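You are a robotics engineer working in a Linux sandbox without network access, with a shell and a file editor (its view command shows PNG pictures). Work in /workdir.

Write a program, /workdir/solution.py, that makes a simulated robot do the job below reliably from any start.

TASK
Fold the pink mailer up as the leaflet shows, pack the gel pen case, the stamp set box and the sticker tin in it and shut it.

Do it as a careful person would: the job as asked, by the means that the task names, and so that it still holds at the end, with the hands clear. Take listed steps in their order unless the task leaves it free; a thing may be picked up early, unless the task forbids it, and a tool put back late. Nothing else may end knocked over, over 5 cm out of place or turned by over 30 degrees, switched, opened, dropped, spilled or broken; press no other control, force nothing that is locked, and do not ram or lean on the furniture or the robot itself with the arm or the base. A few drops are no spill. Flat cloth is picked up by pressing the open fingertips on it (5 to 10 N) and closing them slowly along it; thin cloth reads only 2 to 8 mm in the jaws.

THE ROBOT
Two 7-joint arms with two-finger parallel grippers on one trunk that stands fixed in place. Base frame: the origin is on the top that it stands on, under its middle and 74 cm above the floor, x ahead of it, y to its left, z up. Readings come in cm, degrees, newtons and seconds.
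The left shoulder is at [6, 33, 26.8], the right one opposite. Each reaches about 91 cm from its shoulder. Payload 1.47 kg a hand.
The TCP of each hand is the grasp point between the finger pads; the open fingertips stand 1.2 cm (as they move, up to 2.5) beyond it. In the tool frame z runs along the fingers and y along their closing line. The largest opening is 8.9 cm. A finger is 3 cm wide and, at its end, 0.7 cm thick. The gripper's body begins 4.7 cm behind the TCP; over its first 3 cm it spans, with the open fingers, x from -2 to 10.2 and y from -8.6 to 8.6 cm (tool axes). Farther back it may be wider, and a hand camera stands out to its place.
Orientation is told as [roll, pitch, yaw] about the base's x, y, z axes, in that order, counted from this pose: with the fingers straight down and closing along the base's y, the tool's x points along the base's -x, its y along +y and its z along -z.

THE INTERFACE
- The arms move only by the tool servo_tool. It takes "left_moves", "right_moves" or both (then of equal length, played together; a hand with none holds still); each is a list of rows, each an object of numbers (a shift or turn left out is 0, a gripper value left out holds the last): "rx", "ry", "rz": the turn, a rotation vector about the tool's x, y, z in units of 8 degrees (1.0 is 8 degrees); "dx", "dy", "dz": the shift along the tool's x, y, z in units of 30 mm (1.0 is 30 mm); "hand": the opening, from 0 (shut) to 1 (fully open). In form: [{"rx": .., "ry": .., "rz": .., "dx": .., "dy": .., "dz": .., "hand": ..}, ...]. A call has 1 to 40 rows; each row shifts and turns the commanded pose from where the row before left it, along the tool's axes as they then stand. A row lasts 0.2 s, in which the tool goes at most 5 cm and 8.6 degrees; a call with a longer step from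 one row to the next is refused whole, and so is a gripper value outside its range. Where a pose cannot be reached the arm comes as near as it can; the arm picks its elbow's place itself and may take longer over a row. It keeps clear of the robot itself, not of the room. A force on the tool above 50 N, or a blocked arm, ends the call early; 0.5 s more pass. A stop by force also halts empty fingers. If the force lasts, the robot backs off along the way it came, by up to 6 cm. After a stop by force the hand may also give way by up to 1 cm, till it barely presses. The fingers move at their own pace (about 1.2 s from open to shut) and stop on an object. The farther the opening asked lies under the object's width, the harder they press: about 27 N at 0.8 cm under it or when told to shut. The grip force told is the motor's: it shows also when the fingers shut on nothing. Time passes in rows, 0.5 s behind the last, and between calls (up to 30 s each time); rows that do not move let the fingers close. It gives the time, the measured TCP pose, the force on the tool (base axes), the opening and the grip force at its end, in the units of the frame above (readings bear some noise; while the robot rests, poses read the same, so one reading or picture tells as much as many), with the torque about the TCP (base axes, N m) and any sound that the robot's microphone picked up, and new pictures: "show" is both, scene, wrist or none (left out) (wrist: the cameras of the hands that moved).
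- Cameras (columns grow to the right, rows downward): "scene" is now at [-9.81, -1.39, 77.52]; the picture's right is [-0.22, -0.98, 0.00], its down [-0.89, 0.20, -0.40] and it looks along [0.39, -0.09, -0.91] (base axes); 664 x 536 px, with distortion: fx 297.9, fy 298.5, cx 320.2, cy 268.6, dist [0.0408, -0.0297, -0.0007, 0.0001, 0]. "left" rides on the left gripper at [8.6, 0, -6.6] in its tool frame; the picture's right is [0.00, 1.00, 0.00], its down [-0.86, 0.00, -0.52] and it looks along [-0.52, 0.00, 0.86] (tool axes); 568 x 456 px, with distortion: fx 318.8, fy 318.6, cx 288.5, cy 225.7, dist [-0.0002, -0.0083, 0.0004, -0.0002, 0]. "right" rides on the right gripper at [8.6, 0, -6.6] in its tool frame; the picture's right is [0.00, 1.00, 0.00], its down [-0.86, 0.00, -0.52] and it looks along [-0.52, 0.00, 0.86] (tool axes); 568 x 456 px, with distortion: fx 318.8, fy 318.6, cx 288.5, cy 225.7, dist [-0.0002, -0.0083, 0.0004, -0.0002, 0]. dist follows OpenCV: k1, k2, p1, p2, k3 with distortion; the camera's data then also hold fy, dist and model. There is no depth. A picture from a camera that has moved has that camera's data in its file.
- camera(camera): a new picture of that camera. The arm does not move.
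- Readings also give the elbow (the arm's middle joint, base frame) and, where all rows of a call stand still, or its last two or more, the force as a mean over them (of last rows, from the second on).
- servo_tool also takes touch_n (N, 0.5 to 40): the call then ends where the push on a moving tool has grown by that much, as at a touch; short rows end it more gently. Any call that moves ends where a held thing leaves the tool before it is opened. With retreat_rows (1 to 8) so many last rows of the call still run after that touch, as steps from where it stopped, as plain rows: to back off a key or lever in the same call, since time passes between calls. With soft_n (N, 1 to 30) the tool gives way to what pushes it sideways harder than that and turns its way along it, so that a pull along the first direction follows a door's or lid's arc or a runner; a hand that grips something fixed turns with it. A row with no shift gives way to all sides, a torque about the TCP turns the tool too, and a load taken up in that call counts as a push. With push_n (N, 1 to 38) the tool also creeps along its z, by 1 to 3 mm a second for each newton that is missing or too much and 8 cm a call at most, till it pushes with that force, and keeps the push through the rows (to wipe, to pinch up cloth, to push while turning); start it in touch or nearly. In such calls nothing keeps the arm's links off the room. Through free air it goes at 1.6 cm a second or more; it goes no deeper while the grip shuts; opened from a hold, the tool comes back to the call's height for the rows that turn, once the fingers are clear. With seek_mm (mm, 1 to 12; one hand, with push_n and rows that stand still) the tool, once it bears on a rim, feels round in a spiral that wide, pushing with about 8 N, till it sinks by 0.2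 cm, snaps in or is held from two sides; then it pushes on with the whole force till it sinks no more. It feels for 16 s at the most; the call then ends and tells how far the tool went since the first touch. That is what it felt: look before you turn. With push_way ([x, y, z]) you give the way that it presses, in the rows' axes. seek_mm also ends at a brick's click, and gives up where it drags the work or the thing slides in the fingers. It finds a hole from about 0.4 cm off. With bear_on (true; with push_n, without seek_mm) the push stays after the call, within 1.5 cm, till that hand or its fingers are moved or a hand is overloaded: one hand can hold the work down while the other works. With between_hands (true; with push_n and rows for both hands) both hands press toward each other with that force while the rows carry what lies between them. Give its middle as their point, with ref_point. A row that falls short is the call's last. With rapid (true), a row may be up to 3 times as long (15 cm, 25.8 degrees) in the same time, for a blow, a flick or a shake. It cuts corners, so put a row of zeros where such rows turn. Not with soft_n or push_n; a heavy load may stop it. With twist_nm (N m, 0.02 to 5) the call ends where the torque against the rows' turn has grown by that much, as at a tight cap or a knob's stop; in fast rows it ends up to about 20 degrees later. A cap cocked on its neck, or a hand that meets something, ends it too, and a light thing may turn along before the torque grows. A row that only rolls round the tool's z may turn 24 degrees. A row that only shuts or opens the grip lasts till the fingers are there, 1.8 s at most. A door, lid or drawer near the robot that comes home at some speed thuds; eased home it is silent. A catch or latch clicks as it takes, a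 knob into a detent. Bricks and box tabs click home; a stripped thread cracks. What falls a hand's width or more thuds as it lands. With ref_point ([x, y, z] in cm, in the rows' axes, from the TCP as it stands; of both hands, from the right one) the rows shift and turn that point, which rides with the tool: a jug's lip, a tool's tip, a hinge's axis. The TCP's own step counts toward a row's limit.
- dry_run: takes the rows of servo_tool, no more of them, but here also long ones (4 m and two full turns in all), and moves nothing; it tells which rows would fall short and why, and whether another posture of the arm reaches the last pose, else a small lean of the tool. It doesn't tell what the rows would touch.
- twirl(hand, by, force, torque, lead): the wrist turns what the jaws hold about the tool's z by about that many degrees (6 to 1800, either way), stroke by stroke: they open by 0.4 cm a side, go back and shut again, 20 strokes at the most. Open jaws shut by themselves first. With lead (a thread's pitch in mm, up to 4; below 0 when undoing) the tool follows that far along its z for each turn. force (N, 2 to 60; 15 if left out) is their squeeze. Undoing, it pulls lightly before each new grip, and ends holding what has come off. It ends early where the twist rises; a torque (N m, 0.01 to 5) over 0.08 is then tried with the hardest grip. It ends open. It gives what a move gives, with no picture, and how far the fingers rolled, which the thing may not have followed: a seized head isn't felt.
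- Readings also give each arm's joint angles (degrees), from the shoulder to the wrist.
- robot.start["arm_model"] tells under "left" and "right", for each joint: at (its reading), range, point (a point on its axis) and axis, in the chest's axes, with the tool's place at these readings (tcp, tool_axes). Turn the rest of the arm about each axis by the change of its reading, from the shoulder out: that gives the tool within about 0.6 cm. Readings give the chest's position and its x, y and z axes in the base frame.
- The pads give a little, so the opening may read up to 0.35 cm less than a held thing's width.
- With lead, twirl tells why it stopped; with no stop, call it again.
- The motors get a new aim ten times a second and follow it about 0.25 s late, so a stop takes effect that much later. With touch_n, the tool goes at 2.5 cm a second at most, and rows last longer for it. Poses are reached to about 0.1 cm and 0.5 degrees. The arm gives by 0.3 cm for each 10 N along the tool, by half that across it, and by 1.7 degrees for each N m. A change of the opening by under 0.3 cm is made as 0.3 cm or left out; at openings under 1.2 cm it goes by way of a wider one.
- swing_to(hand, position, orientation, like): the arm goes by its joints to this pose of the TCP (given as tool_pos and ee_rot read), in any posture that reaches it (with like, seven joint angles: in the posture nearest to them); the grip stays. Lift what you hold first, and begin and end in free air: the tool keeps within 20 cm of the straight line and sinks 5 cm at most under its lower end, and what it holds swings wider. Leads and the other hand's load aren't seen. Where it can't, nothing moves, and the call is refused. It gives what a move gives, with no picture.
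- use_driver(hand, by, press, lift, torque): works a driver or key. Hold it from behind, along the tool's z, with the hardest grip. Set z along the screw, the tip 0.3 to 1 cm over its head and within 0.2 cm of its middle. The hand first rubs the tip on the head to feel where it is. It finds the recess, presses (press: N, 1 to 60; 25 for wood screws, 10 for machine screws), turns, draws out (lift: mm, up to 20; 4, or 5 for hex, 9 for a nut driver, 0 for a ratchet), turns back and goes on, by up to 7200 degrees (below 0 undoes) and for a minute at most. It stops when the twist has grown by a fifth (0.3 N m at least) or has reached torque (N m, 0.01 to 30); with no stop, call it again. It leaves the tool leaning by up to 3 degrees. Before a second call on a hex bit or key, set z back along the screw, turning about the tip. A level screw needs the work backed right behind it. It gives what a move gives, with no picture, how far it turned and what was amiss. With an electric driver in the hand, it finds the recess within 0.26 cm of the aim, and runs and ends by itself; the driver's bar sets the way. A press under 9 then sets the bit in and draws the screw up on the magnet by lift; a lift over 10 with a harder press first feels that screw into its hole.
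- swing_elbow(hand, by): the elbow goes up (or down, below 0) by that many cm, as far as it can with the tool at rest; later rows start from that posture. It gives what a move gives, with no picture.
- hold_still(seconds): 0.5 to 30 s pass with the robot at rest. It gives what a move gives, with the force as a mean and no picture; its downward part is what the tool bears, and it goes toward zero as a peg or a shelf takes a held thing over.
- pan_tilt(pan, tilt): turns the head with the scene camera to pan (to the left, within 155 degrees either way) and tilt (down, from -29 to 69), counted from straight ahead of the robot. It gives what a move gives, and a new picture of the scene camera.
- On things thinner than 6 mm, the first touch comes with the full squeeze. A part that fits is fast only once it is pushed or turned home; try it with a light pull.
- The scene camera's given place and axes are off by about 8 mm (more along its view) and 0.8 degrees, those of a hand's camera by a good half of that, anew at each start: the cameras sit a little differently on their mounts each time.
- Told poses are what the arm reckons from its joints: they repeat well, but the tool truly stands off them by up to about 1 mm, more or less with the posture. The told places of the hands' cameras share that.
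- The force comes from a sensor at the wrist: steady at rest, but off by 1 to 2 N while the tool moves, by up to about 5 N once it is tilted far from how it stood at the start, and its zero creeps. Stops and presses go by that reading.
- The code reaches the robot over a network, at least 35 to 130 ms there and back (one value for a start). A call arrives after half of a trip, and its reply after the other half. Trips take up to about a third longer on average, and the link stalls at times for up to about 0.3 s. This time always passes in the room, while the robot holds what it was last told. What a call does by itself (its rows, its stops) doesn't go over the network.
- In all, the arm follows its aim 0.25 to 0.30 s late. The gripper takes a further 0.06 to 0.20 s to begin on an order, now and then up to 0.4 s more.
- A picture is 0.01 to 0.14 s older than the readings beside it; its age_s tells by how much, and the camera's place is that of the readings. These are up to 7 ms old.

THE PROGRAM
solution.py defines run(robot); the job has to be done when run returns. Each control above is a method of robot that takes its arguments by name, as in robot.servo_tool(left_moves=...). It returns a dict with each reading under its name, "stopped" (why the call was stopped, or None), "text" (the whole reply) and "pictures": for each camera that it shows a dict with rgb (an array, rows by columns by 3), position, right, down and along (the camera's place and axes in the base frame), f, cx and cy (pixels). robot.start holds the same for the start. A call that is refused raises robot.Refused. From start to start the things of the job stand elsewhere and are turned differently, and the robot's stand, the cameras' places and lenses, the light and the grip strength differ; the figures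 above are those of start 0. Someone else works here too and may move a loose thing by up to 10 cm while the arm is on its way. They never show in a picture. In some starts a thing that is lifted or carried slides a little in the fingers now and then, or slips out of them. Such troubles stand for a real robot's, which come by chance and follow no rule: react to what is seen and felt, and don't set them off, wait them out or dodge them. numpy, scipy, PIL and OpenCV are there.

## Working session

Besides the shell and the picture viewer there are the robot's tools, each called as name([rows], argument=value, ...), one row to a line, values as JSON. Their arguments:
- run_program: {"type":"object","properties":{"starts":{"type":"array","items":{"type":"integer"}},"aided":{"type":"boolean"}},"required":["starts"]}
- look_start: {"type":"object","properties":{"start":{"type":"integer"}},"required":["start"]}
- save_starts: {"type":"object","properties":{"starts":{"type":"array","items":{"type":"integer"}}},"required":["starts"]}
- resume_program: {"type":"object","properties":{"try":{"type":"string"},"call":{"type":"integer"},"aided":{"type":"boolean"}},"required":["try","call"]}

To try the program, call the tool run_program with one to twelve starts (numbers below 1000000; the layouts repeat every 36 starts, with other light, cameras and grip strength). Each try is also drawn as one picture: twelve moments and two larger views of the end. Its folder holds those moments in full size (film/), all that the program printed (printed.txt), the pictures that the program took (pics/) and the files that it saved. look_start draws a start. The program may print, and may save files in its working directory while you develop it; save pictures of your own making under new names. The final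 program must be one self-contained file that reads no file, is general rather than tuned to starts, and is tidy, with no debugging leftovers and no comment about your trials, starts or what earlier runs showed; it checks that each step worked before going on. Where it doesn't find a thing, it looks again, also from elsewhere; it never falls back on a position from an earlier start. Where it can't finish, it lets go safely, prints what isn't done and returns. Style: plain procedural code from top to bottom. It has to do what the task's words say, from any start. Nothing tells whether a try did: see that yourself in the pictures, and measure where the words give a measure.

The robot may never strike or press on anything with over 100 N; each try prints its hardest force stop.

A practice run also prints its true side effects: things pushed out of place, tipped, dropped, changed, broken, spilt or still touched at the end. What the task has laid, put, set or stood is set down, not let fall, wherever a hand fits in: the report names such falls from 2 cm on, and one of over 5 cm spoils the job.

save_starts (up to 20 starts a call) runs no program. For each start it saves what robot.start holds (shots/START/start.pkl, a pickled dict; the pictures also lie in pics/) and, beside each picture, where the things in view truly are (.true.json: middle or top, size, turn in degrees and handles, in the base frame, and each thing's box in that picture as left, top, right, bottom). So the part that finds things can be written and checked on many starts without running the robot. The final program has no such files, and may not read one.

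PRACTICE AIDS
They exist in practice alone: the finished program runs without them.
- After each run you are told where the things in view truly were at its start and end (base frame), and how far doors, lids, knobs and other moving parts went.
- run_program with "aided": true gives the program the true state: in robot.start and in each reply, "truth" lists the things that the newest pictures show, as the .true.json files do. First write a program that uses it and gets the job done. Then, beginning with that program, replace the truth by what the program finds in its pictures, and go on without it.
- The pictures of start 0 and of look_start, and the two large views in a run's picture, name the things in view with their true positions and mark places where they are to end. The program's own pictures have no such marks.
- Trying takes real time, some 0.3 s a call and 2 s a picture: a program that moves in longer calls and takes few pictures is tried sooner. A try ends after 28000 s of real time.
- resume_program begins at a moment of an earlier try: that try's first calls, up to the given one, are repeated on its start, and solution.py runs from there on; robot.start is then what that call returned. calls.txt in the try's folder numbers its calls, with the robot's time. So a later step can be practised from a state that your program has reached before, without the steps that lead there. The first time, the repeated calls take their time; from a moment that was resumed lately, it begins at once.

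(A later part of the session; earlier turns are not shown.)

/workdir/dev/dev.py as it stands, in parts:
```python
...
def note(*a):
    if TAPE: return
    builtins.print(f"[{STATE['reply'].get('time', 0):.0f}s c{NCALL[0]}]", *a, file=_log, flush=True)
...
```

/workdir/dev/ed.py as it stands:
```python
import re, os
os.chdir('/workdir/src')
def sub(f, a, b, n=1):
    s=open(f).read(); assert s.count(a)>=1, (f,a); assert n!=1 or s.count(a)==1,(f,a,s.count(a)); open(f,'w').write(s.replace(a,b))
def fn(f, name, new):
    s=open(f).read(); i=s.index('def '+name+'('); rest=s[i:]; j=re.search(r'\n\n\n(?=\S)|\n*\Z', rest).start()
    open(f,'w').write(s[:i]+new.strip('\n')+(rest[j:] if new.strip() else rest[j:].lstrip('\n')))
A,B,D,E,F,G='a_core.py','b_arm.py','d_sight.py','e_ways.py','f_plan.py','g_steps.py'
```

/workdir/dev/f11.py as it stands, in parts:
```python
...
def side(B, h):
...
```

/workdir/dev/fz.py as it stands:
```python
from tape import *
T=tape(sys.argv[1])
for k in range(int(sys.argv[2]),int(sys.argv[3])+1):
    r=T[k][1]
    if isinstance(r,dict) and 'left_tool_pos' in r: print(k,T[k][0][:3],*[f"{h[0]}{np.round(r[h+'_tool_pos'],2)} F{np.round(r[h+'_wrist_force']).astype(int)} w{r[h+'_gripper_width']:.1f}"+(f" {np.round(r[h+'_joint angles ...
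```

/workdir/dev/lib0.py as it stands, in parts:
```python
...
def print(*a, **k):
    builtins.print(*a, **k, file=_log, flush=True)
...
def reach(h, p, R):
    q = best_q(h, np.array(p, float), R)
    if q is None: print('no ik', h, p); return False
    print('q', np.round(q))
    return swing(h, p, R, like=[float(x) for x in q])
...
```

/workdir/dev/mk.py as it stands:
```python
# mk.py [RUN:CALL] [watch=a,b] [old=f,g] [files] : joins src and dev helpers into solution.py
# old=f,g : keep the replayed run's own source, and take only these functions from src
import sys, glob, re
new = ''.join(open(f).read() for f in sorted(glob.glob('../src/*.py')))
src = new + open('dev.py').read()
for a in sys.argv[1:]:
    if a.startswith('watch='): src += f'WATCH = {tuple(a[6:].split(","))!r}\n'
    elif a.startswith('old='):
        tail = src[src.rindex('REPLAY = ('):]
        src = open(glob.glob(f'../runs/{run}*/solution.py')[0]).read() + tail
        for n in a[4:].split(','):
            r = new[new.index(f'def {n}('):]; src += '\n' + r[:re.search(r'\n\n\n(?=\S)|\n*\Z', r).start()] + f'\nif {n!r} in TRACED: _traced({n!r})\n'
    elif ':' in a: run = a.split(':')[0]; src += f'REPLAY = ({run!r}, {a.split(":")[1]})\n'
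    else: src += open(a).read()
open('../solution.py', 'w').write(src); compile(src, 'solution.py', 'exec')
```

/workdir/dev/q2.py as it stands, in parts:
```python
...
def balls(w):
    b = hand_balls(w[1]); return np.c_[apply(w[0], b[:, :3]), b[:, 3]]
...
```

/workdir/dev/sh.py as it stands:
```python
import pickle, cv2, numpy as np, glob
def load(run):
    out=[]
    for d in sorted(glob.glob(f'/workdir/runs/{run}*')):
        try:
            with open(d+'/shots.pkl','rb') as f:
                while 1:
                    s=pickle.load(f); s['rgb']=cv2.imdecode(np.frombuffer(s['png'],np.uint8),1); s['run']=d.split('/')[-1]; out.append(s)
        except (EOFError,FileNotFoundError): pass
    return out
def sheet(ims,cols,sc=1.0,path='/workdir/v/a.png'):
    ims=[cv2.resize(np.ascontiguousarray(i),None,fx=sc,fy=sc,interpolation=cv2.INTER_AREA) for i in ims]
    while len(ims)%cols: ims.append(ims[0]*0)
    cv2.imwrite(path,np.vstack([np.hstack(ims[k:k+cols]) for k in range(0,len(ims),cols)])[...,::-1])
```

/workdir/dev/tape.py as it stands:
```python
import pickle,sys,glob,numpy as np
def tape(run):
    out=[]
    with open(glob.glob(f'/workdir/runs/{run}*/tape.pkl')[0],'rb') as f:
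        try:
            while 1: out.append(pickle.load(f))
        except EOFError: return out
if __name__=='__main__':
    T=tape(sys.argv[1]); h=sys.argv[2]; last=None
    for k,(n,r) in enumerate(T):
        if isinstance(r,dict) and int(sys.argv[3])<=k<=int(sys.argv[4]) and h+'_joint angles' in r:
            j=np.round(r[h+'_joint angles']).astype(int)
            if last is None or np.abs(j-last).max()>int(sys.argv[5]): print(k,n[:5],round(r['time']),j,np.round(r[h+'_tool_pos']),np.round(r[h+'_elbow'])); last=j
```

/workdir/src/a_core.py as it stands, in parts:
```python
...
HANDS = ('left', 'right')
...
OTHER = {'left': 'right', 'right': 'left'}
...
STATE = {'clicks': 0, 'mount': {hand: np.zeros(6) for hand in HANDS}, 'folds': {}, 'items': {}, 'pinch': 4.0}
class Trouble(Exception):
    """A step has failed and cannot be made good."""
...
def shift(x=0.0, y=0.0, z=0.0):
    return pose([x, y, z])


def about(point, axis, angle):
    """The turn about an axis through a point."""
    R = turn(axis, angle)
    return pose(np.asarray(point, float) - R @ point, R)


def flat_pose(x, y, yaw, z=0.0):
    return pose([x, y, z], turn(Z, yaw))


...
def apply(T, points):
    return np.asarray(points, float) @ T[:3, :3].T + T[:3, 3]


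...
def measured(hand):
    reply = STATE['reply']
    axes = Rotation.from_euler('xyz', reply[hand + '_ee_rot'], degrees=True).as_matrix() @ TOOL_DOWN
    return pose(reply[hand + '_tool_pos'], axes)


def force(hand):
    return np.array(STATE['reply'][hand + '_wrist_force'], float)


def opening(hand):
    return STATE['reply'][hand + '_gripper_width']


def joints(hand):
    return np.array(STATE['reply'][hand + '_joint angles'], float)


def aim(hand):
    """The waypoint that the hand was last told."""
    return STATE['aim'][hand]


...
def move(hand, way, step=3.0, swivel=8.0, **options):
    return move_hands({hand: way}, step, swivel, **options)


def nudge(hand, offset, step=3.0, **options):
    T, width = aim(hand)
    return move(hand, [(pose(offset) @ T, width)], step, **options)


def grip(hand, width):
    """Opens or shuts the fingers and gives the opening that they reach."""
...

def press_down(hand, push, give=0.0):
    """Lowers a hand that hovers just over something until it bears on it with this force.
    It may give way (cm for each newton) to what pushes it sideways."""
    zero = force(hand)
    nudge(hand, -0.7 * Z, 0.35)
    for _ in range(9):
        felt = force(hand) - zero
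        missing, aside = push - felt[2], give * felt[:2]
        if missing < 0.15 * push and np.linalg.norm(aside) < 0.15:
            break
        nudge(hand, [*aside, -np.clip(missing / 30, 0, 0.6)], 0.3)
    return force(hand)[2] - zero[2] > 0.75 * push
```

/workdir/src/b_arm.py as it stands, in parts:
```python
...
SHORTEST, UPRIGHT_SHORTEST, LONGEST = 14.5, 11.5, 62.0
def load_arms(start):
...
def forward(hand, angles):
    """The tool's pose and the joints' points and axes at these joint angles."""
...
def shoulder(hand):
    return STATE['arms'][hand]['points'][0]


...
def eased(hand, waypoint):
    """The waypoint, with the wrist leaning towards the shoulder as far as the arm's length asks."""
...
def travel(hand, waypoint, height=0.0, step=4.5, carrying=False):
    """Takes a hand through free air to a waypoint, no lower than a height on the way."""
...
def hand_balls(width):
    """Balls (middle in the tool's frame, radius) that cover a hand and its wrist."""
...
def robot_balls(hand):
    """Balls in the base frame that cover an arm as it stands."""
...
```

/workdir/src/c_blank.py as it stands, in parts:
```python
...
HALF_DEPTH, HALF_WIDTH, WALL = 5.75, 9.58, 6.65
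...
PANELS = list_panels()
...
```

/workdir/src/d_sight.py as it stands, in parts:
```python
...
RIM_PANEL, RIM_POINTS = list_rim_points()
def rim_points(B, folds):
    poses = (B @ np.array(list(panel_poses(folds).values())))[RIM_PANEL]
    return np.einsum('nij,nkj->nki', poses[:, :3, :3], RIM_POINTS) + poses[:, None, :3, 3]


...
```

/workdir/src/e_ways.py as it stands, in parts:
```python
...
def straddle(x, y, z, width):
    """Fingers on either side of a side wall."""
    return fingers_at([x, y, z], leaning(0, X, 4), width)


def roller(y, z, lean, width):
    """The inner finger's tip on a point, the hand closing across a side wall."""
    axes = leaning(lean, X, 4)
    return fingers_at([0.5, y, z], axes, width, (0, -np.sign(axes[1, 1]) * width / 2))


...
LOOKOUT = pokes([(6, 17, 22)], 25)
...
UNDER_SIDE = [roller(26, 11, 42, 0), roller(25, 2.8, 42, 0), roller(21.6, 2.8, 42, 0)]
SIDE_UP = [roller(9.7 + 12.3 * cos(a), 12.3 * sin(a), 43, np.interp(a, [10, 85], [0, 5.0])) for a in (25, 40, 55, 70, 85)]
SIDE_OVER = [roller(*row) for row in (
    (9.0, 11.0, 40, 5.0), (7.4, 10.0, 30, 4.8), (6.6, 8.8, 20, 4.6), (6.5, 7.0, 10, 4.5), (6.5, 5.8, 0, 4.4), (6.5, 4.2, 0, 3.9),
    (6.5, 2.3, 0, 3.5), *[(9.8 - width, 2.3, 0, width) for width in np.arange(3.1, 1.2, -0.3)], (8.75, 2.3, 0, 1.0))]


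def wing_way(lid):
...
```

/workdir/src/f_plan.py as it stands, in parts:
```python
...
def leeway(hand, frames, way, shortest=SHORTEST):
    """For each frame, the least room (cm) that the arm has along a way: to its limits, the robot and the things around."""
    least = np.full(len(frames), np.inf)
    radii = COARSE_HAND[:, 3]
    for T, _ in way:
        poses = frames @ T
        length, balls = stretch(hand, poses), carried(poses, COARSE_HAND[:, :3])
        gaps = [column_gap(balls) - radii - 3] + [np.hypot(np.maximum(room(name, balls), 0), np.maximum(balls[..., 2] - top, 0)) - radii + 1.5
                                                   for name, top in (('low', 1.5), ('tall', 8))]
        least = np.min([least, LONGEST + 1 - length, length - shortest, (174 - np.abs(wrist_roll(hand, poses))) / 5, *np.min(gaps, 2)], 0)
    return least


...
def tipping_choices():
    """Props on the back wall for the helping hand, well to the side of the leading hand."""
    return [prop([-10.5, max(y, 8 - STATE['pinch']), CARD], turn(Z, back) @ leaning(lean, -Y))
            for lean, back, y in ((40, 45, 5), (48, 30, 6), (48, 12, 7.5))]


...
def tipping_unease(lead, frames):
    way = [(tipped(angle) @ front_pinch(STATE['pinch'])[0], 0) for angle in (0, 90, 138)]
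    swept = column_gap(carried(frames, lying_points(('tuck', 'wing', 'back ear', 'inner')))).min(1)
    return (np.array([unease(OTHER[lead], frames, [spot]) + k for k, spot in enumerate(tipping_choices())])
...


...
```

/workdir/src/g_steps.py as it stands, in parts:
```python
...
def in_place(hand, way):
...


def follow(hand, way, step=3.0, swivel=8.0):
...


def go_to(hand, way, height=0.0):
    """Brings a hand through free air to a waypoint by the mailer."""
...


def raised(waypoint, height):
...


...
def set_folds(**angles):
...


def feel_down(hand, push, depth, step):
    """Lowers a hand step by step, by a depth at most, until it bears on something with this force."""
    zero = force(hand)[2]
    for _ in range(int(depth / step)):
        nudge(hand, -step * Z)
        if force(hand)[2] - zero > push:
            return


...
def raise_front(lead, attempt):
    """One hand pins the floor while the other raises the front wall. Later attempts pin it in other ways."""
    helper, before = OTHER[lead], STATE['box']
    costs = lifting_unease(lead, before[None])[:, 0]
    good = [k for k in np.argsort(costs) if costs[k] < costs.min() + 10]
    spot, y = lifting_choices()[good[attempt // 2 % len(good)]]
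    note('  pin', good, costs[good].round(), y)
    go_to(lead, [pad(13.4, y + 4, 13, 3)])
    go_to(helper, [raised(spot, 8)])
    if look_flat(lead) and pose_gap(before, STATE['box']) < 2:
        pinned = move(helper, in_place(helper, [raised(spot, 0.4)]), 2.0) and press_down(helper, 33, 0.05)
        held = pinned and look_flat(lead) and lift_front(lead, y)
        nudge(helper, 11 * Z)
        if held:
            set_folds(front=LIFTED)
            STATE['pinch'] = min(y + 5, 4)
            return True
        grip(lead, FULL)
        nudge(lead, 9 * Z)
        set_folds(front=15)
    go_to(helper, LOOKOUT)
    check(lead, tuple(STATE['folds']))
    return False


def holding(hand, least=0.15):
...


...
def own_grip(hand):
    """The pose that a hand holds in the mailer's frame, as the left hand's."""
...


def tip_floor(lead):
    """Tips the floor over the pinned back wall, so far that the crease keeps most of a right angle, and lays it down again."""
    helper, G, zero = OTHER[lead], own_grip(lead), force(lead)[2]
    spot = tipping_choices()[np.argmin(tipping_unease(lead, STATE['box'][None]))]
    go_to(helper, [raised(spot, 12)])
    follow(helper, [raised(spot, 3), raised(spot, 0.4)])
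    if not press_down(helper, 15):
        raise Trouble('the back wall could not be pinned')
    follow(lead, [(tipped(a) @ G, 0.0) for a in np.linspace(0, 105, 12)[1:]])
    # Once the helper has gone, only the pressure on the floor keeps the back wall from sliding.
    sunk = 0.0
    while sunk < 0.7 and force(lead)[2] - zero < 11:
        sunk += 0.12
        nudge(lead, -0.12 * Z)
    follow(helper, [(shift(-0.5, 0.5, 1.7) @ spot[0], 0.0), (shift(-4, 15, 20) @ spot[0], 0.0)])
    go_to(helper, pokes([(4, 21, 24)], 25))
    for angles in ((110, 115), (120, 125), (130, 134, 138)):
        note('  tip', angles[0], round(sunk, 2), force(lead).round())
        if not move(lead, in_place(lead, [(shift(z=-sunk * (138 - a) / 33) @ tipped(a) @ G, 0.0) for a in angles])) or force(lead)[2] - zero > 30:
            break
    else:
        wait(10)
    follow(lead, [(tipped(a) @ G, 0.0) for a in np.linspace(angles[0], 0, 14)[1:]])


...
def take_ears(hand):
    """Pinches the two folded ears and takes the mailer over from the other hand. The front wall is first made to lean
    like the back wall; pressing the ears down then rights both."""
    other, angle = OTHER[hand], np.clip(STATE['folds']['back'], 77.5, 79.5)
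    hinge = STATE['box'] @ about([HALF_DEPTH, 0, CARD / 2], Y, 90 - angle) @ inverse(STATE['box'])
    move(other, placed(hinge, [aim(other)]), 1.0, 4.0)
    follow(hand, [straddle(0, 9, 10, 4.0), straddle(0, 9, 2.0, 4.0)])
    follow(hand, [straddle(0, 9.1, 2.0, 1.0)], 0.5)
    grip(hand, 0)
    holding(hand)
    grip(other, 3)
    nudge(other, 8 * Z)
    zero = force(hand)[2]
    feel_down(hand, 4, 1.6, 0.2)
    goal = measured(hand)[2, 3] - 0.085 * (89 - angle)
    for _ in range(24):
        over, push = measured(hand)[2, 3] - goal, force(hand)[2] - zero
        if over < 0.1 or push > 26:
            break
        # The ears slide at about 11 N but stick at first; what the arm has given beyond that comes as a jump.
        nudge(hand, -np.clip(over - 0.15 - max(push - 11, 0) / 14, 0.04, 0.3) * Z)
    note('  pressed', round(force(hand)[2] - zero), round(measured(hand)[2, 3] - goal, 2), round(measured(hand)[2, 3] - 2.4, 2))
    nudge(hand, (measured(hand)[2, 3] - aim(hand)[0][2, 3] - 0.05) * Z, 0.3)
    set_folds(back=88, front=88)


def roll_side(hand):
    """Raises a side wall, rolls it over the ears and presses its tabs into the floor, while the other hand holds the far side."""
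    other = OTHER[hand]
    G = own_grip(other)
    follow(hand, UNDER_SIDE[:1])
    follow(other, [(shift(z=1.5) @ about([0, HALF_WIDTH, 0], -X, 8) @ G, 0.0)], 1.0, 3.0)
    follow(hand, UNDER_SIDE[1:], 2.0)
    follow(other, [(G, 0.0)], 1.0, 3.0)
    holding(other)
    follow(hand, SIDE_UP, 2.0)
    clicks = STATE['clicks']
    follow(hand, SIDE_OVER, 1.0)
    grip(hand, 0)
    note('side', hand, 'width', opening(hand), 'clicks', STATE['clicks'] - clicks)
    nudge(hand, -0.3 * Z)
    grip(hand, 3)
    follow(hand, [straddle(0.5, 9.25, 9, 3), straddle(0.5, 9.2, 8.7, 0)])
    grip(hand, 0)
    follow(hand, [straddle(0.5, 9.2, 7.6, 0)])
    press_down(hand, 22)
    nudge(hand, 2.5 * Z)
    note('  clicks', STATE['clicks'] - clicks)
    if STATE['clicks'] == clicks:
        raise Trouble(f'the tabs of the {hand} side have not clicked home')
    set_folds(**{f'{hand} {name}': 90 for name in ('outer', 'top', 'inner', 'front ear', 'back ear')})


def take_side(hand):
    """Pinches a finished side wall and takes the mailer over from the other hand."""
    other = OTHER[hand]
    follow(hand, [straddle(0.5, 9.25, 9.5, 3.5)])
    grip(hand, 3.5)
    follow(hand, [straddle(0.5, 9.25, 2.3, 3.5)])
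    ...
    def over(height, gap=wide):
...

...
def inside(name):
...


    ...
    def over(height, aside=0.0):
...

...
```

```bash
cd /workdir/dev; for s in 17 30; do echo "#### $s"; cut -c1-230 ../runs/083_start$s/log.txt | head -70; done
```

```text
#### 17
[11s c5] survey [0.62, 0.65, 0.55]
[19s c9] survey [0.62, 0.65, 0.55]
[19s c9] == drag
[19s c9] lead right 51 [array([ 34., -47., -35.]), array([ 29., -37., -35.])] (np.float64(1.0), np.float64(0.8))
[28s c12] look r ok 0.95 moved(0.0 -0.1 -0) | true (0.3 -0.2 z0.2 y-0 t0)
[39s c19] stopped: stopped in row 3 (right hand): the held thing left the tool; the commanded pose is now the measured one
[41s c21] look r ok 0.96 moved(-0.1 -1.2 -0) | true (0.3 -0.3 z0.2 y0 t0)
[41s c21] lead right 14 [array([ 30., -41., -35.]), array([ 28., -35., -35.])] (np.float64(1.2), np.float64(0.1))
[43s c23] look r ok 0.94 moved(-0.0 -0.1 -0) | true (0.3 -0.2 z0.2 y0 t0)
[51s c29] stopped: stopped in row 3 (right hand): the held thing left the tool; the commanded pose is now the measured one
[52s c31] look r ok 0.95 moved(-0.2 -1.3 -0) | true (0.3 -0.2 z0.2 y1 t0)
[52s c31] lead right 1 [array([ 29., -37., -36.])] (np.float64(1.2), np.float64(0.1))
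[66s c35] look r ok 0.94 moved(0.2 -0.7 -0) | true (0.1 0.5 z0.2 y1 t0)
[69s c37] look r ok 0.95 moved(-0.0 0.6 0) | true (0.1 -0.1 z0.2 y1 t0)
[72s c39] look l ok 0.96 moved(-0.1 -0.5 0) | true (0.2 0.4 z0.2 y1 t0)
[76s c41] look l ok 0.95 moved(0.4 0.2 -0) | true (-0.2 0.2 z0.2 y1 t0)
[76s c41] calibrated 4 0.95 {'left': array([-0.2,  0.4, -0.4,  0.1,  0.5, -0.3]), 'right': array([ 0. , -0.1, -0. ,  0.1,  0.4, -0.5])}
[76s c41] == raise_front right
[76s c41]   pin [np.int64(0), np.int64(1), np.int64(2), np.int64(3), np.int64(4), np.int64(5), np.int64(6), np.int64(7), np.int64(8), np.int64(9), np.int64(10), np.int64(11), np.int64(12), np.int64(13), np.int64(14), np.int64(15),
[84s c44] look r ok 0.90 moved(0.2 -0.0 0) | true (-0.2 -0.0 z0.2 y-0 t0)
[92s c52] look r ok 0.89 moved(0.1 -0.0 -0) | true (-0.2 -0.1 z0.2 y-1 t0)
[111s c64] plan tuck 11 [array([ 45., -30.,   1.])] (np.float64(1.5), np.float64(0.5))
[122s c66] == raise_back right
[124s c69] look l ok 0.94 moved(0.2 -0.1 -0) | true (-0.1 -0.1 z0.2 y-0 t0)
[146s c84]   tip 110 0.6 [-2. -2. 20.]
[146s c85]   tip 120 0.6 [-6.  0. 22.]
[148s c86]   tip 130 0.6 [-2. -0.  6.]
[164s c91] look l ok 0.93 moved(0.1 0.1 0) back=66 | true (-0.2 -0.2 z0.2 y-0 t0) back=67
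[164s c91] plan inner 5 [array([ 38., -36.,   7.])] (np.float64(0.9), np.float64(1.2))
[172s c95] look l ok 0.95 moved(-0.1 0.1 0) back=67 | true (-0.1 -0.1 z0.2 y-1 t0) back=68
[172s c95] == fold_ears left
[196s c103] look l ok 0.88 moved(-0.1 0.2 -0) back=80 | true (-0.1 -0.3 z0.2 y-0 t0) back=79
[196s c103] == take_ears left
[211s c116]   pressed 11 0.02 1.3
[216s c119] look r ok 0.90 moved(-0.0 -0.3 0) | true (-0.0 -0.0 z0.2 y-1 t0)
[216s c119] == bend_lid_back right
[228s c124] look r ok 0.91 moved(-0.1 0.0 -0) lid=-23 | true (-0.0 -0.1 z0.2 y-0 t0) back=82 lid=-17
[228s c124] == fold_ears right
[247s c131] look r ok 0.86 moved(-0.1 -0.1 -1) lid=-23 | true (-0.1 0.1 z0.2 y-1 t0) back=83 lid=-16
[247s c131] == roll_side right
[263s c137] stopped: stopped in row 23 (right hand): the held thing left the tool; the commanded pose is now the measured one
[265s c139] side right width 0.96 clicks 0
[275s c148]   clicks 0
[275s c148] TROUBLE the tabs of the right side have not clicked home
#### 30
[12s c5] survey [0.58, 0.53, 0.61]
[19s c9] survey [0.58, 0.53, 0.61]
[19s c9] == drag
[19s c9] lead right 67 [array([ 36., -51., -31.]), array([ 25., -51., -31.])] (np.float64(4.3), np.float64(10.0))
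[29s c12] look r ok 0.95 moved(-0.3 0.1 0) | true (0.0 0.2 z0.2 y-0 t0)
[38s c18] look r ok 0.95 moved(0.7 1.3 -0) | true (0.1 0.3 z0.2 y0 t0)
[38s c18] lead right 40 [array([ 29., -51., -31.]), array([ 20., -49., -31.])] (np.float64(3.1), np.float64(10.5))
[40s c20] look r ok 0.95 moved(0.0 0.1 0) | true (0.1 0.2 z0.2 y0 t0)
[48s c25] stopped: stopped in row 4 (right hand): the held thing left the tool; the commanded pose is now the measured one
[52s c27] stopped: stopped in row 3 (right hand): the held thing left the tool; the commanded pose is now the measured one
[54s c29] look r ok 0.97 moved(0.9 1.7 -1) | true (0.0 0.2 z0.2 y-0 t0)
[54s c29] lead right 21 [array([ 23., -50., -32.]), array([ 20., -50., -32.])] (np.float64(1.2), np.float64(14.4))
[55s c31] look r ok 0.95 moved(-0.0 -0.0 -0) | true (0.0 0.2 z0.2 y-0 t0)
[64s c38] look r ok 0.96 moved(1.1 0.6 0) | true (0.0 0.2 z0.2 y-0 t0)
[64s c38] lead right 17 [array([ 22., -50., -32.]), array([ 20., -50., -32.])] (np.float64(1.0), np.float64(13.8))
[78s c42] look r ok 0.94 moved(0.3 0.1 -0) | true (-0.3 0.1 z0.2 y0 t0)
[82s c44] look r ok 0.95 moved(-0.2 -0.3 0) | true (-0.1 0.4 z0.2 y-0 t0)
[86s c46] look l ok 0.96 moved(0.3 0.8 -0) | true (-0.4 -0.4 z0.2 y-0 t0)
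[89s c48] look l ok 0.94 moved(-0.5 0.2 0) | true (0.1 -0.6 z0.2 y-0 t0)
[89s c48] calibrated 4 0.95 {'left': array([ 0.3, -0.2,  0.3,  0.1, -0.3, -0.3]), 'right': array([-0.4, -0.1,  0.8,  0.1,  0.2, -0.1])}
[89s c48] == raise_front right
[89s c48]   pin [np.int64(1), np.int64(3), np.int64(4), np.int64(10), np.int64(0), np.int64(12), np.int64(13), np.int64(16), np.int64(9), np.int64(7)] [0. 1. 1. 2. 2. 2. 3. 3. 5. 6.] -1.0
[96s c51] look r ok 0.96 moved(0.1 -0.0 0) | true (-0.2 -0.1 z0.2 y-0 t0)
[108s c62] look r ok 0.95 moved(0.1 -0.1 -0) | true (-0.1 -0.1 z0.2 y-0 t0)
[128s c74] plan tuck 14 [array([ 43., -36.,  16.])] (np.float64(2.0), np.float64(5.3))
[140s c76] == raise_back right
[143s c79] look l ok 0.93 moved(0.1 -0.2 1) | true (-0.1 -0.1 z0.2 y0 t0)
[147s c81] short: left 11.7 [103.9  39.3 -40.2 104.5 -29.6   3.6  67.9] ['left hand out of reach, approached as far as the arm can: row 1 (row 1: the arm would meet the other arm; short by 2.4 cm and 0.0 degrees)', "left joints al
[147s c81] TROUBLE the left hand could not go its way
```

```bash
cd /workdir/dev; python3 fz.py 083_start7 22 33 left| cut -c1-100; python3 fz.py 083_start16 22 32 left | cut -c1-100;  python3 fz.py 083_start16 52 72 | cut -c1-120; python3 fz.py 083_start30 78 82 left right; python3 fz.py 083_start17 104 149 | cut -c1-120
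```

```text
23 ser l[ 32.02 -47.16   2.87] F[0 0 0] w0.0 [ 66  75   6  54 -31   4 115] r[ 45.82 -52.6   14.45] F
24 ser l[ 31.98 -47.23   2.33] F[0 0 2] w0.0 [ 67  76   6  53 -31   4 115] r[ 45.82 -52.6   14.46] F
25 ser l[ 31.99 -47.24   2.31] F[0 2 7] w0.0 [ 67  76   6  53 -31   3 115] r[ 45.82 -52.6   14.46] F
26 ser l[ 31.98 -47.29   2.29] F[ 0  3 12] w0.0 [ 67  76   5  53 -31   3 115] r[ 45.82 -52.6   14.47
27 ser l[ 31.97 -47.28   2.28] F[-1  5 17] w0.0 [ 67  76   5  53 -31   2 116] r[ 45.82 -52.6   14.48
28 ser l[ 31.99 -47.22   2.19] F[ 0  2 20] w0.0 [ 68  76   4  53 -31   1 116] r[ 45.82 -52.6   14.48
29 ser l[ 31.98 -47.2    2.17] F[-2  5 24] w0.0 [ 68  76   3  54 -31   0 117] r[ 45.82 -52.6   14.49
30 ser l[ 31.95 -47.15   2.14] F[ 0 -1 24] w0.0 [ 68  76   3  54 -31  -1 117] r[ 45.82 -52.6   14.49
31 ser l[ 31.95 -47.15   2.14] F[-1  4 29] w0.0 [ 68  76   2  54 -31  -1 118] r[ 45.82 -52.6   14.49
32 ser l[ 31.93 -47.11   2.21] F[0 1 3] w0.0 [ 68  76   1  55 -30  -2 118] r[ 45.82 -52.6   14.46] F
33 ser l[ 31.95 -47.19   2.19] F[0 2 7] w0.0 [ 69  76   1  54 -30  -2 118] r[ 45.82 -52.6   14.46] F
23 ser l[ 26.61 -46.11   3.02] F[0 0 1] w0.0 [ 62  72  22  55 -12  24  70] r[ 37.32 -55.97  14.44] F
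24 ser l[ 26.64 -46.13   2.5 ] F[0 0 3] w0.0 [ 62  72  22  54 -12  23  70] r[ 37.32 -55.97  14.44] F
25 ser l[ 26.67 -46.22   2.46] F[-1  2  8] w0.0 [ 62  72  22  54 -12  23  70] r[ 37.32 -55.97  14.45
26 ser l[ 26.71 -46.31   2.39] F[-2  4 14] w0.0 [ 62  73  22  54 -12  22  70] r[ 37.32 -55.97  14.45
27 ser l[ 26.71 -46.29   2.36] F[-1  2 17] w0.0 [ 62  72  22  55 -12  21  70] r[ 37.32 -55.97  14.46
28 ser l[ 26.71 -46.27   2.33] F[-3  6 24] w0.0 [ 62  72  22  55 -12  20  70] r[ 37.32 -55.97  14.46
29 ser l[ 26.7  -46.25   2.31] F[-1  0 24] w0.0 [ 62  72  22  56 -12  19  69] r[ 37.31 -55.98  14.48
30 ser l[ 26.7  -46.25   2.3 ] F[-2  4 27] w0.0 [ 61  73  24  56 -15  19  71] r[ 37.3  -55.99  14.47
31 ser l[ 26.7  -46.24   2.49] F[-1  2  4] w0.0 [ 60  72  24  57 -15  18  71] r[ 37.3  -55.99  14.44
32 ser l[ 26.73 -46.28   2.42] F[0 0 7] w0.0 [ 60  72  24  58 -15  17  71] r[ 37.31 -55.99  14.45] F
53 ser l[ 26.64 -46.17   2.95] F[-1  0  0] w0.0 r[ 37.44 -56.28  14.51] F[0 0 0] w8.9
54 ser l[ 26.71 -46.21   2.52] F[-1  0  3] w0.0 r[ 37.45 -56.28  14.51] F[0 0 0] w8.9
55 ser l[ 26.74 -46.35   2.48] F[-1  1  7] w0.0 r[ 37.44 -56.28  14.52] F[0 0 0] w8.9
56 ser l[ 26.77 -46.34   2.39] F[-2  5 13] w0.0 r[ 37.44 -56.28  14.52] F[0 0 0] w8.9
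57 ser l[ 26.77 -46.32   2.35] F[-2  2 17] w0.0 r[ 37.44 -56.28  14.53] F[0 0 0] w8.9
58 ser l[ 26.74 -46.32   2.35] F[-2  3 22] w0.0 r[ 37.44 -56.28  14.53] F[0 0 0] w8.9
59 ser l[ 26.74 -46.31   2.35] F[-2  5 26] w0.0 r[ 37.44 -56.28  14.54] F[0 0 0] w8.9
60 ser l[ 26.74 -46.3    2.35] F[-1 -2 26] w0.0 r[ 37.45 -56.28  14.54] F[0 0 0] w8.9
61 ser l[ 26.74 -46.3    2.34] F[-2  2 29] w0.0 r[ 37.44 -56.28  14.54] F[0 0 0] w8.9
63 ser l[ 26.74 -46.3    2.34] F[-2  3 29] w0.0 r[ 37.52 -52.32   1.72] F[0 0 0] w8.9
64 ser l[ 26.74 -46.31   2.34] F[-2  3 29] w0.0 r[ 37.53 -52.33   1.66] F[0 0 0] w8.9
65 ser l[ 26.75 -46.31   2.34] F[-2  2 29] w0.0 r[ 37.56 -52.33   1.49] F[0 0 0] w8.9
66 ser l[ 26.75 -46.31   2.34] F[-2  3 29] w0.0 r[ 37.57 -52.34   1.47] F[-1  0  2] w8.9
67 ser l[ 26.75 -46.31   2.34] F[-2  3 29] w0.0 r[ 37.67 -52.36   1.4 ] F[0 0 4] w8.9
68 ser l[ 26.75 -46.32   2.33] F[-2  3 28] w0.0 r[ 37.09 -52.31   1.38] F[5 0 7] w8.9
69 ser l[ 26.75 -46.32   2.33] F[-2  2 29] w0.0 r[ 37.07 -52.31   1.36] F[11 -3  6] w8.9
70 ser l[ 26.69 -46.33   2.33] F[-2  2 29] w0.0 r[ 35.3  -52.11   5.81] F[11 -4  5] w8.9
71 ser l[ 26.67 -46.37   2.3 ] F[-2  2 28] w0.0 r[ 31.46 -56.86   5.5 ] F[4 0 2] w8.9
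72 ser l[ 26.67 -46.37   2.3 ] F[-2  1 28] w0.0 r[ 35.3  -57.64   5.27] F[-2  2  4] w0.3
78 ser l[ 43.74 -17.21  24.19] F[0 0 0] w0.0 [ 60  15 -10 104  20  40  54] r[ 49.87 -39.15   5.4 ] F[ 0 -1  2] w0.3 [-18  16   6 127  16  45  48]
80 ser l[ 31.25 -32.61  15.21] F[0 0 0] w0.0 [104  38 -40 104 -30   4  67] r[ 49.87 -39.14   5.4 ] F[0 0 1] w0.3 [-18  16   6 127  16  45  48]
81 ser l[ 31.25 -32.6   14.59] F[0 0 0] w0.0 [104  39 -40 104 -30   4  68] r[ 49.87 -39.14   5.41] F[0 0 1] w0.3 [-18  16   6 127  16  45  48]
82 ser l[ 31.23 -32.6   14.59] F[ 0  0 -1] w0.0 [104  39 -40 104 -30   4  68] r[ 49.84 -39.14   5.3 ] F[ 0 -1  0] w2.8 [-18  16   6 127  16  45  48]
104 ser l[ 41.7  -17.52  24.23] F[0 0 0] w0.0 r[ 45.09 -39.77   5.27] F[-1  1  4] w0.3
105 ser l[ 37.15 -27.15   4.44] F[0 0 0] w4.0 r[ 45.09 -39.77   5.27] F[-1  1  4] w0.3
106 ser l[ 37.12 -27.02   4.51] F[0 0 0] w1.0 r[ 45.09 -39.77   5.27] F[-1  0  5] w0.3
107 ser l[ 37.12 -27.02   4.5 ] F[0 0 0] w0.3 r[ 45.09 -39.77   5.27] F[-1  0  4] w0.3
108 ser l[ 37.11 -27.02   4.5 ] F[0 0 0] w0.3 r[ 45.08 -39.79   5.18] F[0 0 1] w3.0
109 ser l[ 37.11 -27.02   4.5 ] F[0 0 0] w0.3 r[ 45.07 -39.76  13.2 ] F[0 0 0] w3.0
110 ser l[ 37.12 -27.05   4.5 ] F[-1  1  3] w0.3 r[ 45.08 -39.74  13.16] F[0 0 0] w3.0
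111 ser l[ 37.11 -27.13   4.49] F[-2  2  6] w0.3 r[ 45.07 -39.74  13.16] F[0 0 0] w3.0
112 ser l[ 37.13 -27.21   4.48] F[-3  2 10] w0.3 r[ 45.07 -39.74  13.16] F[0 0 0] w3.0
113 ser l[ 37.13 -27.28   4.48] F[-3  2 12] w0.3 r[ 45.07 -39.74  13.16] F[0 0 0] w3.0
114 ser l[ 37.14 -27.4    4.4 ] F[-3  1 16] w0.3 r[ 45.07 -39.75  13.17] F[0 0 0] w3.0
115 ser l[ 37.13 -27.19   3.82] F[-3  3 12] w0.3 r[ 45.07 -39.74  13.16] F[0 0 0] w3.0
116 ser l[ 37.15 -27.16   3.7 ] F[-2  3 11] w0.3 r[ 45.07 -39.74  13.16] F[0 0 0] w3.0
117 ser l[ 37.09 -27.01   3.69] F[0 0 1] w0.3 r[ 45.07 -39.74  13.15] F[0 0 0] w3.0
118 ser l[ 37.07 -27.03   3.69] F[0 0 0] w0.3 r[ 46.15 -52.97  24.08] F[0 0 0] w0.0
120 ser l[ 36.95 -27.23   4.1 ] F[-2  0  5] w0.3 r[ 28.56 -43.13  12.86] F[2 2 2] w0.0
121 hol l[ 36.95 -27.24   4.1 ] F[-2  0  5] w0.3 r[ 28.55 -43.14  12.85] F[2 2 2] w0.0
122 ser l[ 37.06 -27.08   3.82] F[-1  1  3] w0.3 r[ 42.25 -53.62  16.42] F[0 0 0] w0.0
123 ser l[ 37.06 -27.09   3.82] F[-1  0  3] w0.3 r[ 46.2  -53.14  24.09] F[0 0 0] w0.0
125 ser l[ 37.13 -26.98   3.82] F[-1  1  4] w0.3 r[ 41.49 -42.81   4.56] F[-1  0  0] w0.0
126 hol l[ 37.13 -26.98   3.82] F[-1  1  4] w0.3 r[ 41.49 -42.86   4.55] F[-1  0  0] w0.0
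127 ser l[ 37.08 -27.03   3.81] F[0 1 4] w0.3 r[ 35.95 -43.6    3.37] F[ 1 -1  0] w0.0
128 hol l[ 37.08 -27.01   3.81] F[0 1 4] w0.3 r[ 35.92 -43.58   3.38] F[ 0 -1  0] w0.0
129 ser l[ 37.08 -27.01   3.81] F[0 1 4] w0.3 r[ 40.3  -55.39  12.45] F[0 0 0] w0.0
130 ser l[ 37.08 -27.02   3.81] F[0 0 3] w0.3 r[ 46.11 -53.21  24.14] F[0 0 1] w0.0
132 ser l[ 37.08 -27.01   3.81] F[0 1 4] w0.3 r[ 41.77 -63.56  12.77] F[-1  0  0] w0.0
133 ser l[ 37.03 -26.51   5.17] F[0 0 0] w0.3 r[ 41.73 -63.54  12.72] F[0 0 0] w0.0
134 ser l[ 37.07 -26.48   5.16] F[0 0 0] w0.3 r[ 41.17 -59.15   4.5 ] F[ 0 -1  0] w0.0
135 ser l[ 37.12 -27.07   3.83] F[-1  1  3] w0.3 r[ 41.19 -59.19   4.51] F[ 0 -1  0] w0.0
136 ser l[ 37.09 -27.05   3.83] F[0 0 4] w0.3 r[ 39.96 -50.26  12.13] F[ 0 -1  0] w5.0
137 ser l[ 37.05 -27.02   3.81] F[ 0 -1  2] w0.3 r[ 39.54 -45.35   4.7 ] F[0 0 0] w1.0
138 ser l[ 36.97 -26.92   3.82] F[ 1 -2  2] w0.3 r[ 39.5  -45.27   4.78] F[-1  1  0] w1.0
139 ser l[ 36.99 -26.97   3.81] F[ 1 -1  4] w0.3 r[ 39.55 -45.36   4.75] F[-2  1  0] w1.0
140 ser l[ 37.   -26.96   3.81] F[ 1 -2  4] w0.3 r[ 39.54 -45.38   4.69] F[-4  1  5] w1.0
141 ser l[ 37.   -26.96   3.81] F[ 1 -2  4] w0.3 r[ 39.54 -45.37   4.69] F[0 0 0] w3.0
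142 ser l[ 37.   -26.96   3.81] F[ 1 -2  4] w0.3 r[ 39.55 -45.31  11.12] F[0 0 0] w0.0
143 ser l[ 37.   -26.95   3.81] F[ 0 -1  5] w0.3 r[ 39.55 -45.32  11.13] F[0 0 1] w0.0
144 ser l[ 36.99 -26.95   3.81] F[ 1 -1  5] w0.3 r[ 39.56 -45.31   9.99] F[0 0 1] w0.0
145 ser l[ 36.99 -26.95   3.81] F[ 1 -1  4] w0.3 r[ 39.65 -45.37   9.63] F[-2  0  8] w0.0
146 ser l[ 36.99 -26.94   3.81] F[ 1 -1  4] w0.3 r[ 39.68 -45.4    9.56] F[-5  1 17] w0.0
147 ser l[ 36.99 -26.94   3.8 ] F[ 1 -1  4] w0.3 r[ 39.69 -45.41   9.54] F[-7  2 20] w0.0
148 ser l[ 36.99 -26.95   3.8 ] F[ 0 -1  4] w0.3 r[ 39.48 -45.28  11.08] F[0 0 1] w0.0
149 ser l[ 36.98 -26.93   3.8 ] F[0 0 0] w2.8 r[ 39.5  -45.29  11.11] F[0 0 1] w0.0
```

View /workdir/runs/083_start30/film.png

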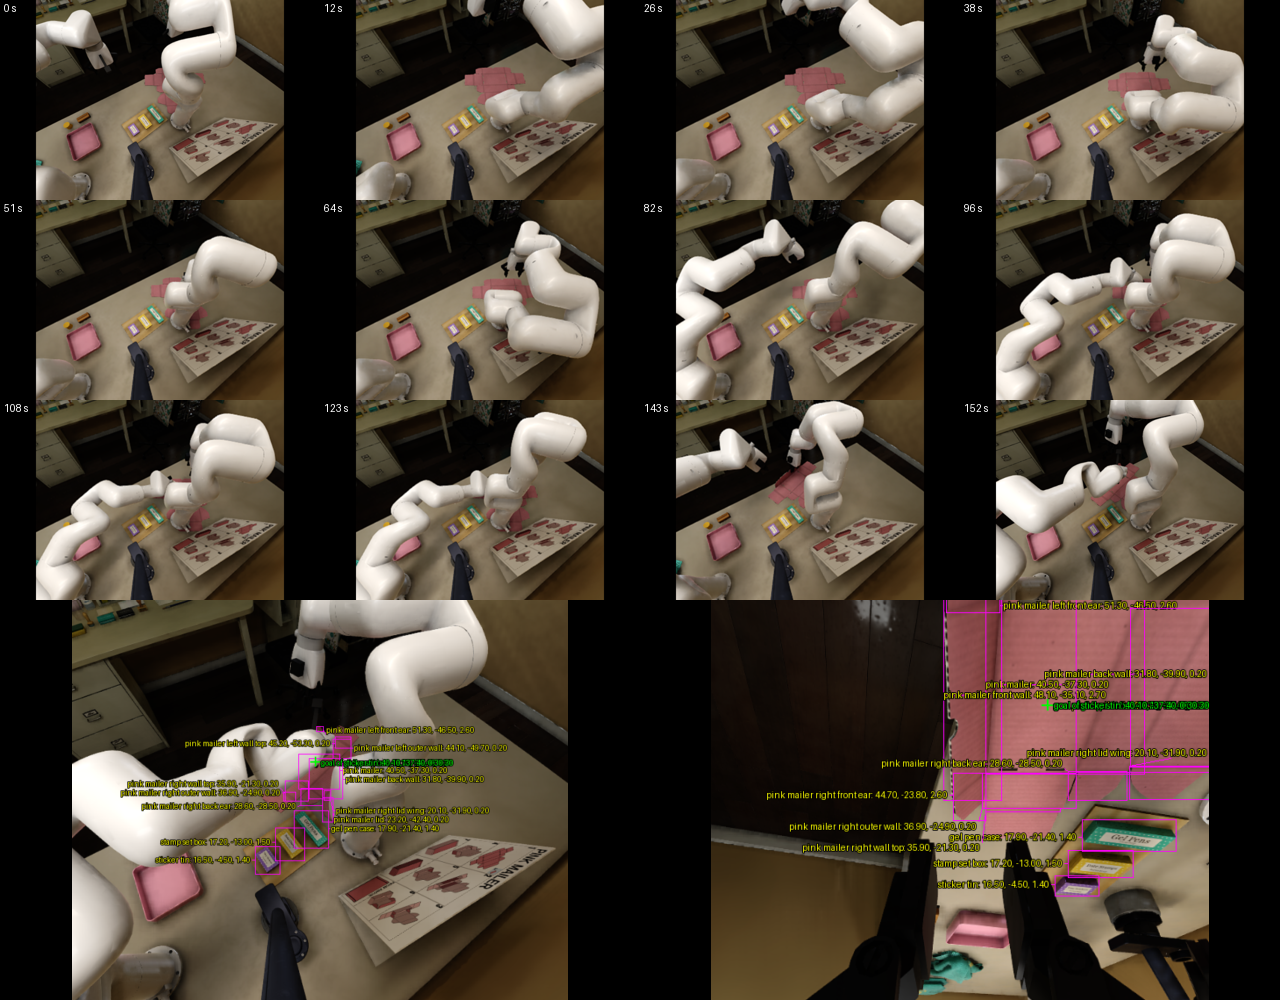

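```bash
cd /workdir/dev; python3 fz.py 083_start16 236 240 | cut -c1-130; python3 - <<'E'
from off import *
from tape import tape
T=tape('083_start16'); st=T[0][1]; STATE['reply']=T[238][1]; load_arms(st)
B=flat_pose(34.8,-48.5,4); fo={'front':89,'back':89,'lid':-17,**{f'{h} {n}':90 for h in HANDS for n in ('outer','top','inner','front ear','back ear')}}
P=rim_points(B,fo)[:,0]; b=hand_balls(7); c=apply(measured('right'),b[:,:3]); d=np.linalg.norm(c[:,None]-P,axis=-1)-b[:,3:]
i,j=np.unravel_index(d.argmin(),d.shape); print(d.min(),b[i],list(PANELS)[RIM_PANEL[j]],P[j])
T=tape('083_start30'); STATE['reply']=T[81][1]; load_arms(T[0][1])
for h in HANDS: print(h,forward(h,joints(h))[1].round(1).tolist(), measured(h)[:3,2].round(2))
L,R=robot_balls('left'),robot_balls('right'); d=np.linalg.norm(L[:,None,:3]-R[:,:3],axis=-1); i,j=np.unravel_index((d-L[:,3:]-R[:,3]).argmin(),d.shape); print(d[i,j],i,j,L[i],R[j],len(hand_balls(0)))
E
```

```text
237 ser l[37.87 65.96 34.57] F[-1  0  0] w0.0 r[ 35.25 -26.92   4.24] F[0 0 1] w7.1
238 ser l[37.87 65.96 34.57] F[-1 -1  0] w0.0 r[ 35.36 -26.95   2.4 ] F[ 0 -1  6] w7.1
239 ser l[37.87 65.96 34.57] F[-1 -1  0] w0.0 r[ 35.36 -26.95   2.39] F[-1 -1  6] w7.1
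240 ser l[37.88 65.96 34.57] F[-1  0  0] w0.0 r[ 35.28 -26.95  12.2 ] F[0 0 0] w7.1
1.383669342676348 [ 8.8  0.  -6.8  3. ] left outer [ 32.89265342 -39.02998128   6.85      ]
left [[6.0, 33.0, 26.8], [6.0, 33.0, 26.8], [1.5, 15.0, 49.5], [4.1, 11.2, 46.9], [21.3, -13.8, 29.1], [21.3, -13.8, 29.1], [23.3, -25.1, 24.8]] [ 0.53 -0.5  -0.68]
right [[6.0, -33.0, 26.8], [6.0, -33.0, 26.8], [13.8, -35.6, 54.9], [18.8, -36.7, 53.4], [44.9, -42.1, 30.5], [44.9, -42.1, 30.5], [51.0, -42.8, 19.9]] [-0.07  0.24 -0.97]
16.63607614621983 19 30 [ 16.84078669 -19.12304841  33.02220952   5.2       ] [  9.64348228 -34.05819528  34.4003339    6.5       ] 20
```

```bash
cd /workdir/dev; python3 - <<'E'
exec(open('/workdir/dev/ed.py').read())
fn(A,'press_down','''
def lag(hand):
    """How far a hand stands above the pose that it was told."""
    return measured(hand)[2, 3] - aim(hand)[0][2, 3]


def press_down(hand, push, give=0.0):
    """Lowers a hand that hovers just over something until it bears on it with this force, or as nearly as the arm's give allows.
    It may yield (cm for each newton) to what pushes it sideways."""
    zero = force(hand)
    nudge(hand, -0.7 * Z, 0.35)
    for _ in range(9):
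        felt = force(hand) - zero
        down, aside = np.clip(min((push - felt[2]) / 30, 3.1 - lag(hand)), 0, 0.6), give * felt[:2]
        if down < push / 200 and np.linalg.norm(aside) < 0.12:
            break
        nudge(hand, [*aside, -down], 0.3)
    return force(hand)[2] - zero[2] > 0.6 * push
''')
sub(G,"press_down(helper, 33, 0.05)","press_down(helper, 33, 0.035)")
sub(G,"nudge(hand, (measured(hand)[2, 3] - aim(hand)[0][2, 3] - 0.05) * Z, 0.3)","nudge(hand, (lag(hand) - 0.05) * Z, 0.3)")
sub(G,"    note('  pin', good, costs[good].round(), y)\n","    note('  pin', good[attempt // 2 % len(good)], len(good), costs.min().round(), y)\n")
sub(F,"""        least = np.min([least, LONGEST""","""        apart = np.linalg.norm((balls[:, -1] - shoulder(OTHER[hand]))[:, :2], axis=1) - 18
        least = np.min([least, apart, LONGEST""")
sub(G,'''    helper, G, zero = OTHER[lead], own_grip(lead), force(lead)[2]
    spot = tipping_choices()[np.argmin(tipping_unease(lead, STATE['box'][None]))]
    go_to(helper, [raised(spot, 12)])
    follow(helper, [raised(spot, 3), raised(spot, 0.4)])
    if not press_down(helper, 15):
        raise Trouble('the back wall could not be pinned')
''','''    helper, G, zero = OTHER[lead], own_grip(lead), force(lead)[2]
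    spot = pin_back(helper)
''')
sub(G,'''def tip_floor(lead):''','''def pin_back(hand):
    """Pins the back wall in the first way that the arm can reach. Gives that waypoint."""
    for k in np.argsort(tipping_unease(OTHER[hand], STATE['box'][None])[:, 0]):
        spot = tipping_choices()[k]
        way = in_place(hand, [raised(spot, height) for height in (12, 3, 0.4)])
        note('  pin back', k)
        if travel(hand, eased(hand, way[0])) and move(hand, way[1:]) and press_down(hand, 15):
            return spot
        nudge(hand, max(14 - measured(hand)[2, 3], 0) * Z)
        go_to(hand, LOOKOUT)
    raise Trouble('the back wall could not be pinned')


def tip_floor(lead):''')
fn(G,'roll_side','''
def roll_side(hand):
    """Raises a side wall, rolls it over the ears and presses its tabs into the floor, while the other hand holds the far side."""
    other = OTHER[hand]
    G = own_grip(other)
    follow(hand, UNDER_SIDE[:1])
    follow(other, [(shift(z=1.5) @ about([0, HALF_WIDTH, 0], -X, 8) @ G, 0.0)], 1.0, 3.0)
    follow(hand, UNDER_SIDE[1:], 2.0)
    follow(other, [(G, 0.0)], 1.0, 3.0)
    holding(other)
    follow(hand, SIDE_UP, 2.0)
    clicks = STATE['clicks']
    for push, way in ((24, SIDE_OVER), (36, SIDE_AGAIN), (36, SIDE_AGAIN)):
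        follow(hand, way, 1.0)
        grip(hand, 0)
        note('side', hand, 'width', opening(hand), 'clicks', STATE['clicks'] - clicks)
        nudge(hand, -0.3 * Z)
        grip(hand, 3)
        follow(hand, [straddle(0.5, 9.25, 9, 3), straddle(0.5, 9.2, 8.7, 0)])
        grip(hand, 0)
        follow(hand, [straddle(0.5, 9.2, 7.6, 0)])
        press_down(hand, push)
        nudge(hand, (lag(hand) + 2) * Z)
        note('  clicks', STATE['clicks'] - clicks)
        if STATE['clicks'] >= clicks + 2:
            break
        # Ears that ride high keep the wall's top from closing; the other hand presses its side down too.
        feel_down(other, 6, 0.6, 0.2)
    if STATE['clicks'] == clicks:
        raise Trouble(f'the tabs of the {hand} side have not clicked home')
    set_folds(**{f'{hand} {name}': 90 for name in ('outer', 'top', 'inner', 'front ear', 'back ear')})
''')
sub(E,"(8.75, 2.3, 0, 1.0))]\n","(8.75, 2.3, 0, 1.0))]\nSIDE_AGAIN = [roller(7.4, 13, 30, 4.8)] + SIDE_OVER[1:]\n")
sub(G,'''        zero = force(hand)[2]
        if move(hand, [over(0)], 1.0) and force(hand)[2] - zero < 4 + 20 * inside(name):
            move(hand, [over(0, width)], 0.5)
''','''        if move(hand, [over(0)], 1.0) and lag(hand) < 0.5 + 0.3 * inside(name):
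            move(hand, [over(lag(hand) + 0.1 if lag(hand) > 0.1 else 0, width)], 0.5)
''')
E
python3 mk.py 083_start17:131 old=roll_side; grep -n "old=" mk.py | head -3
```

```text
1:# mk.py [RUN:CALL] [watch=a,b] [old=f,g] [files] : joins src and dev helpers into solution.py
2:# old=f,g : keep the replayed run's own source, and take only these functions from src
8:    elif a.startswith('old='):
```

```bash
cd /workdir/dev; echo "SIDE_AGAIN = [roller(7.4, 13, 30, 4.8)] + SIDE_OVER[1:]" > x7.py; python3 mk.py 083_start17:131 old=roll_side,lag x7.py
```

```text
(no output)
```

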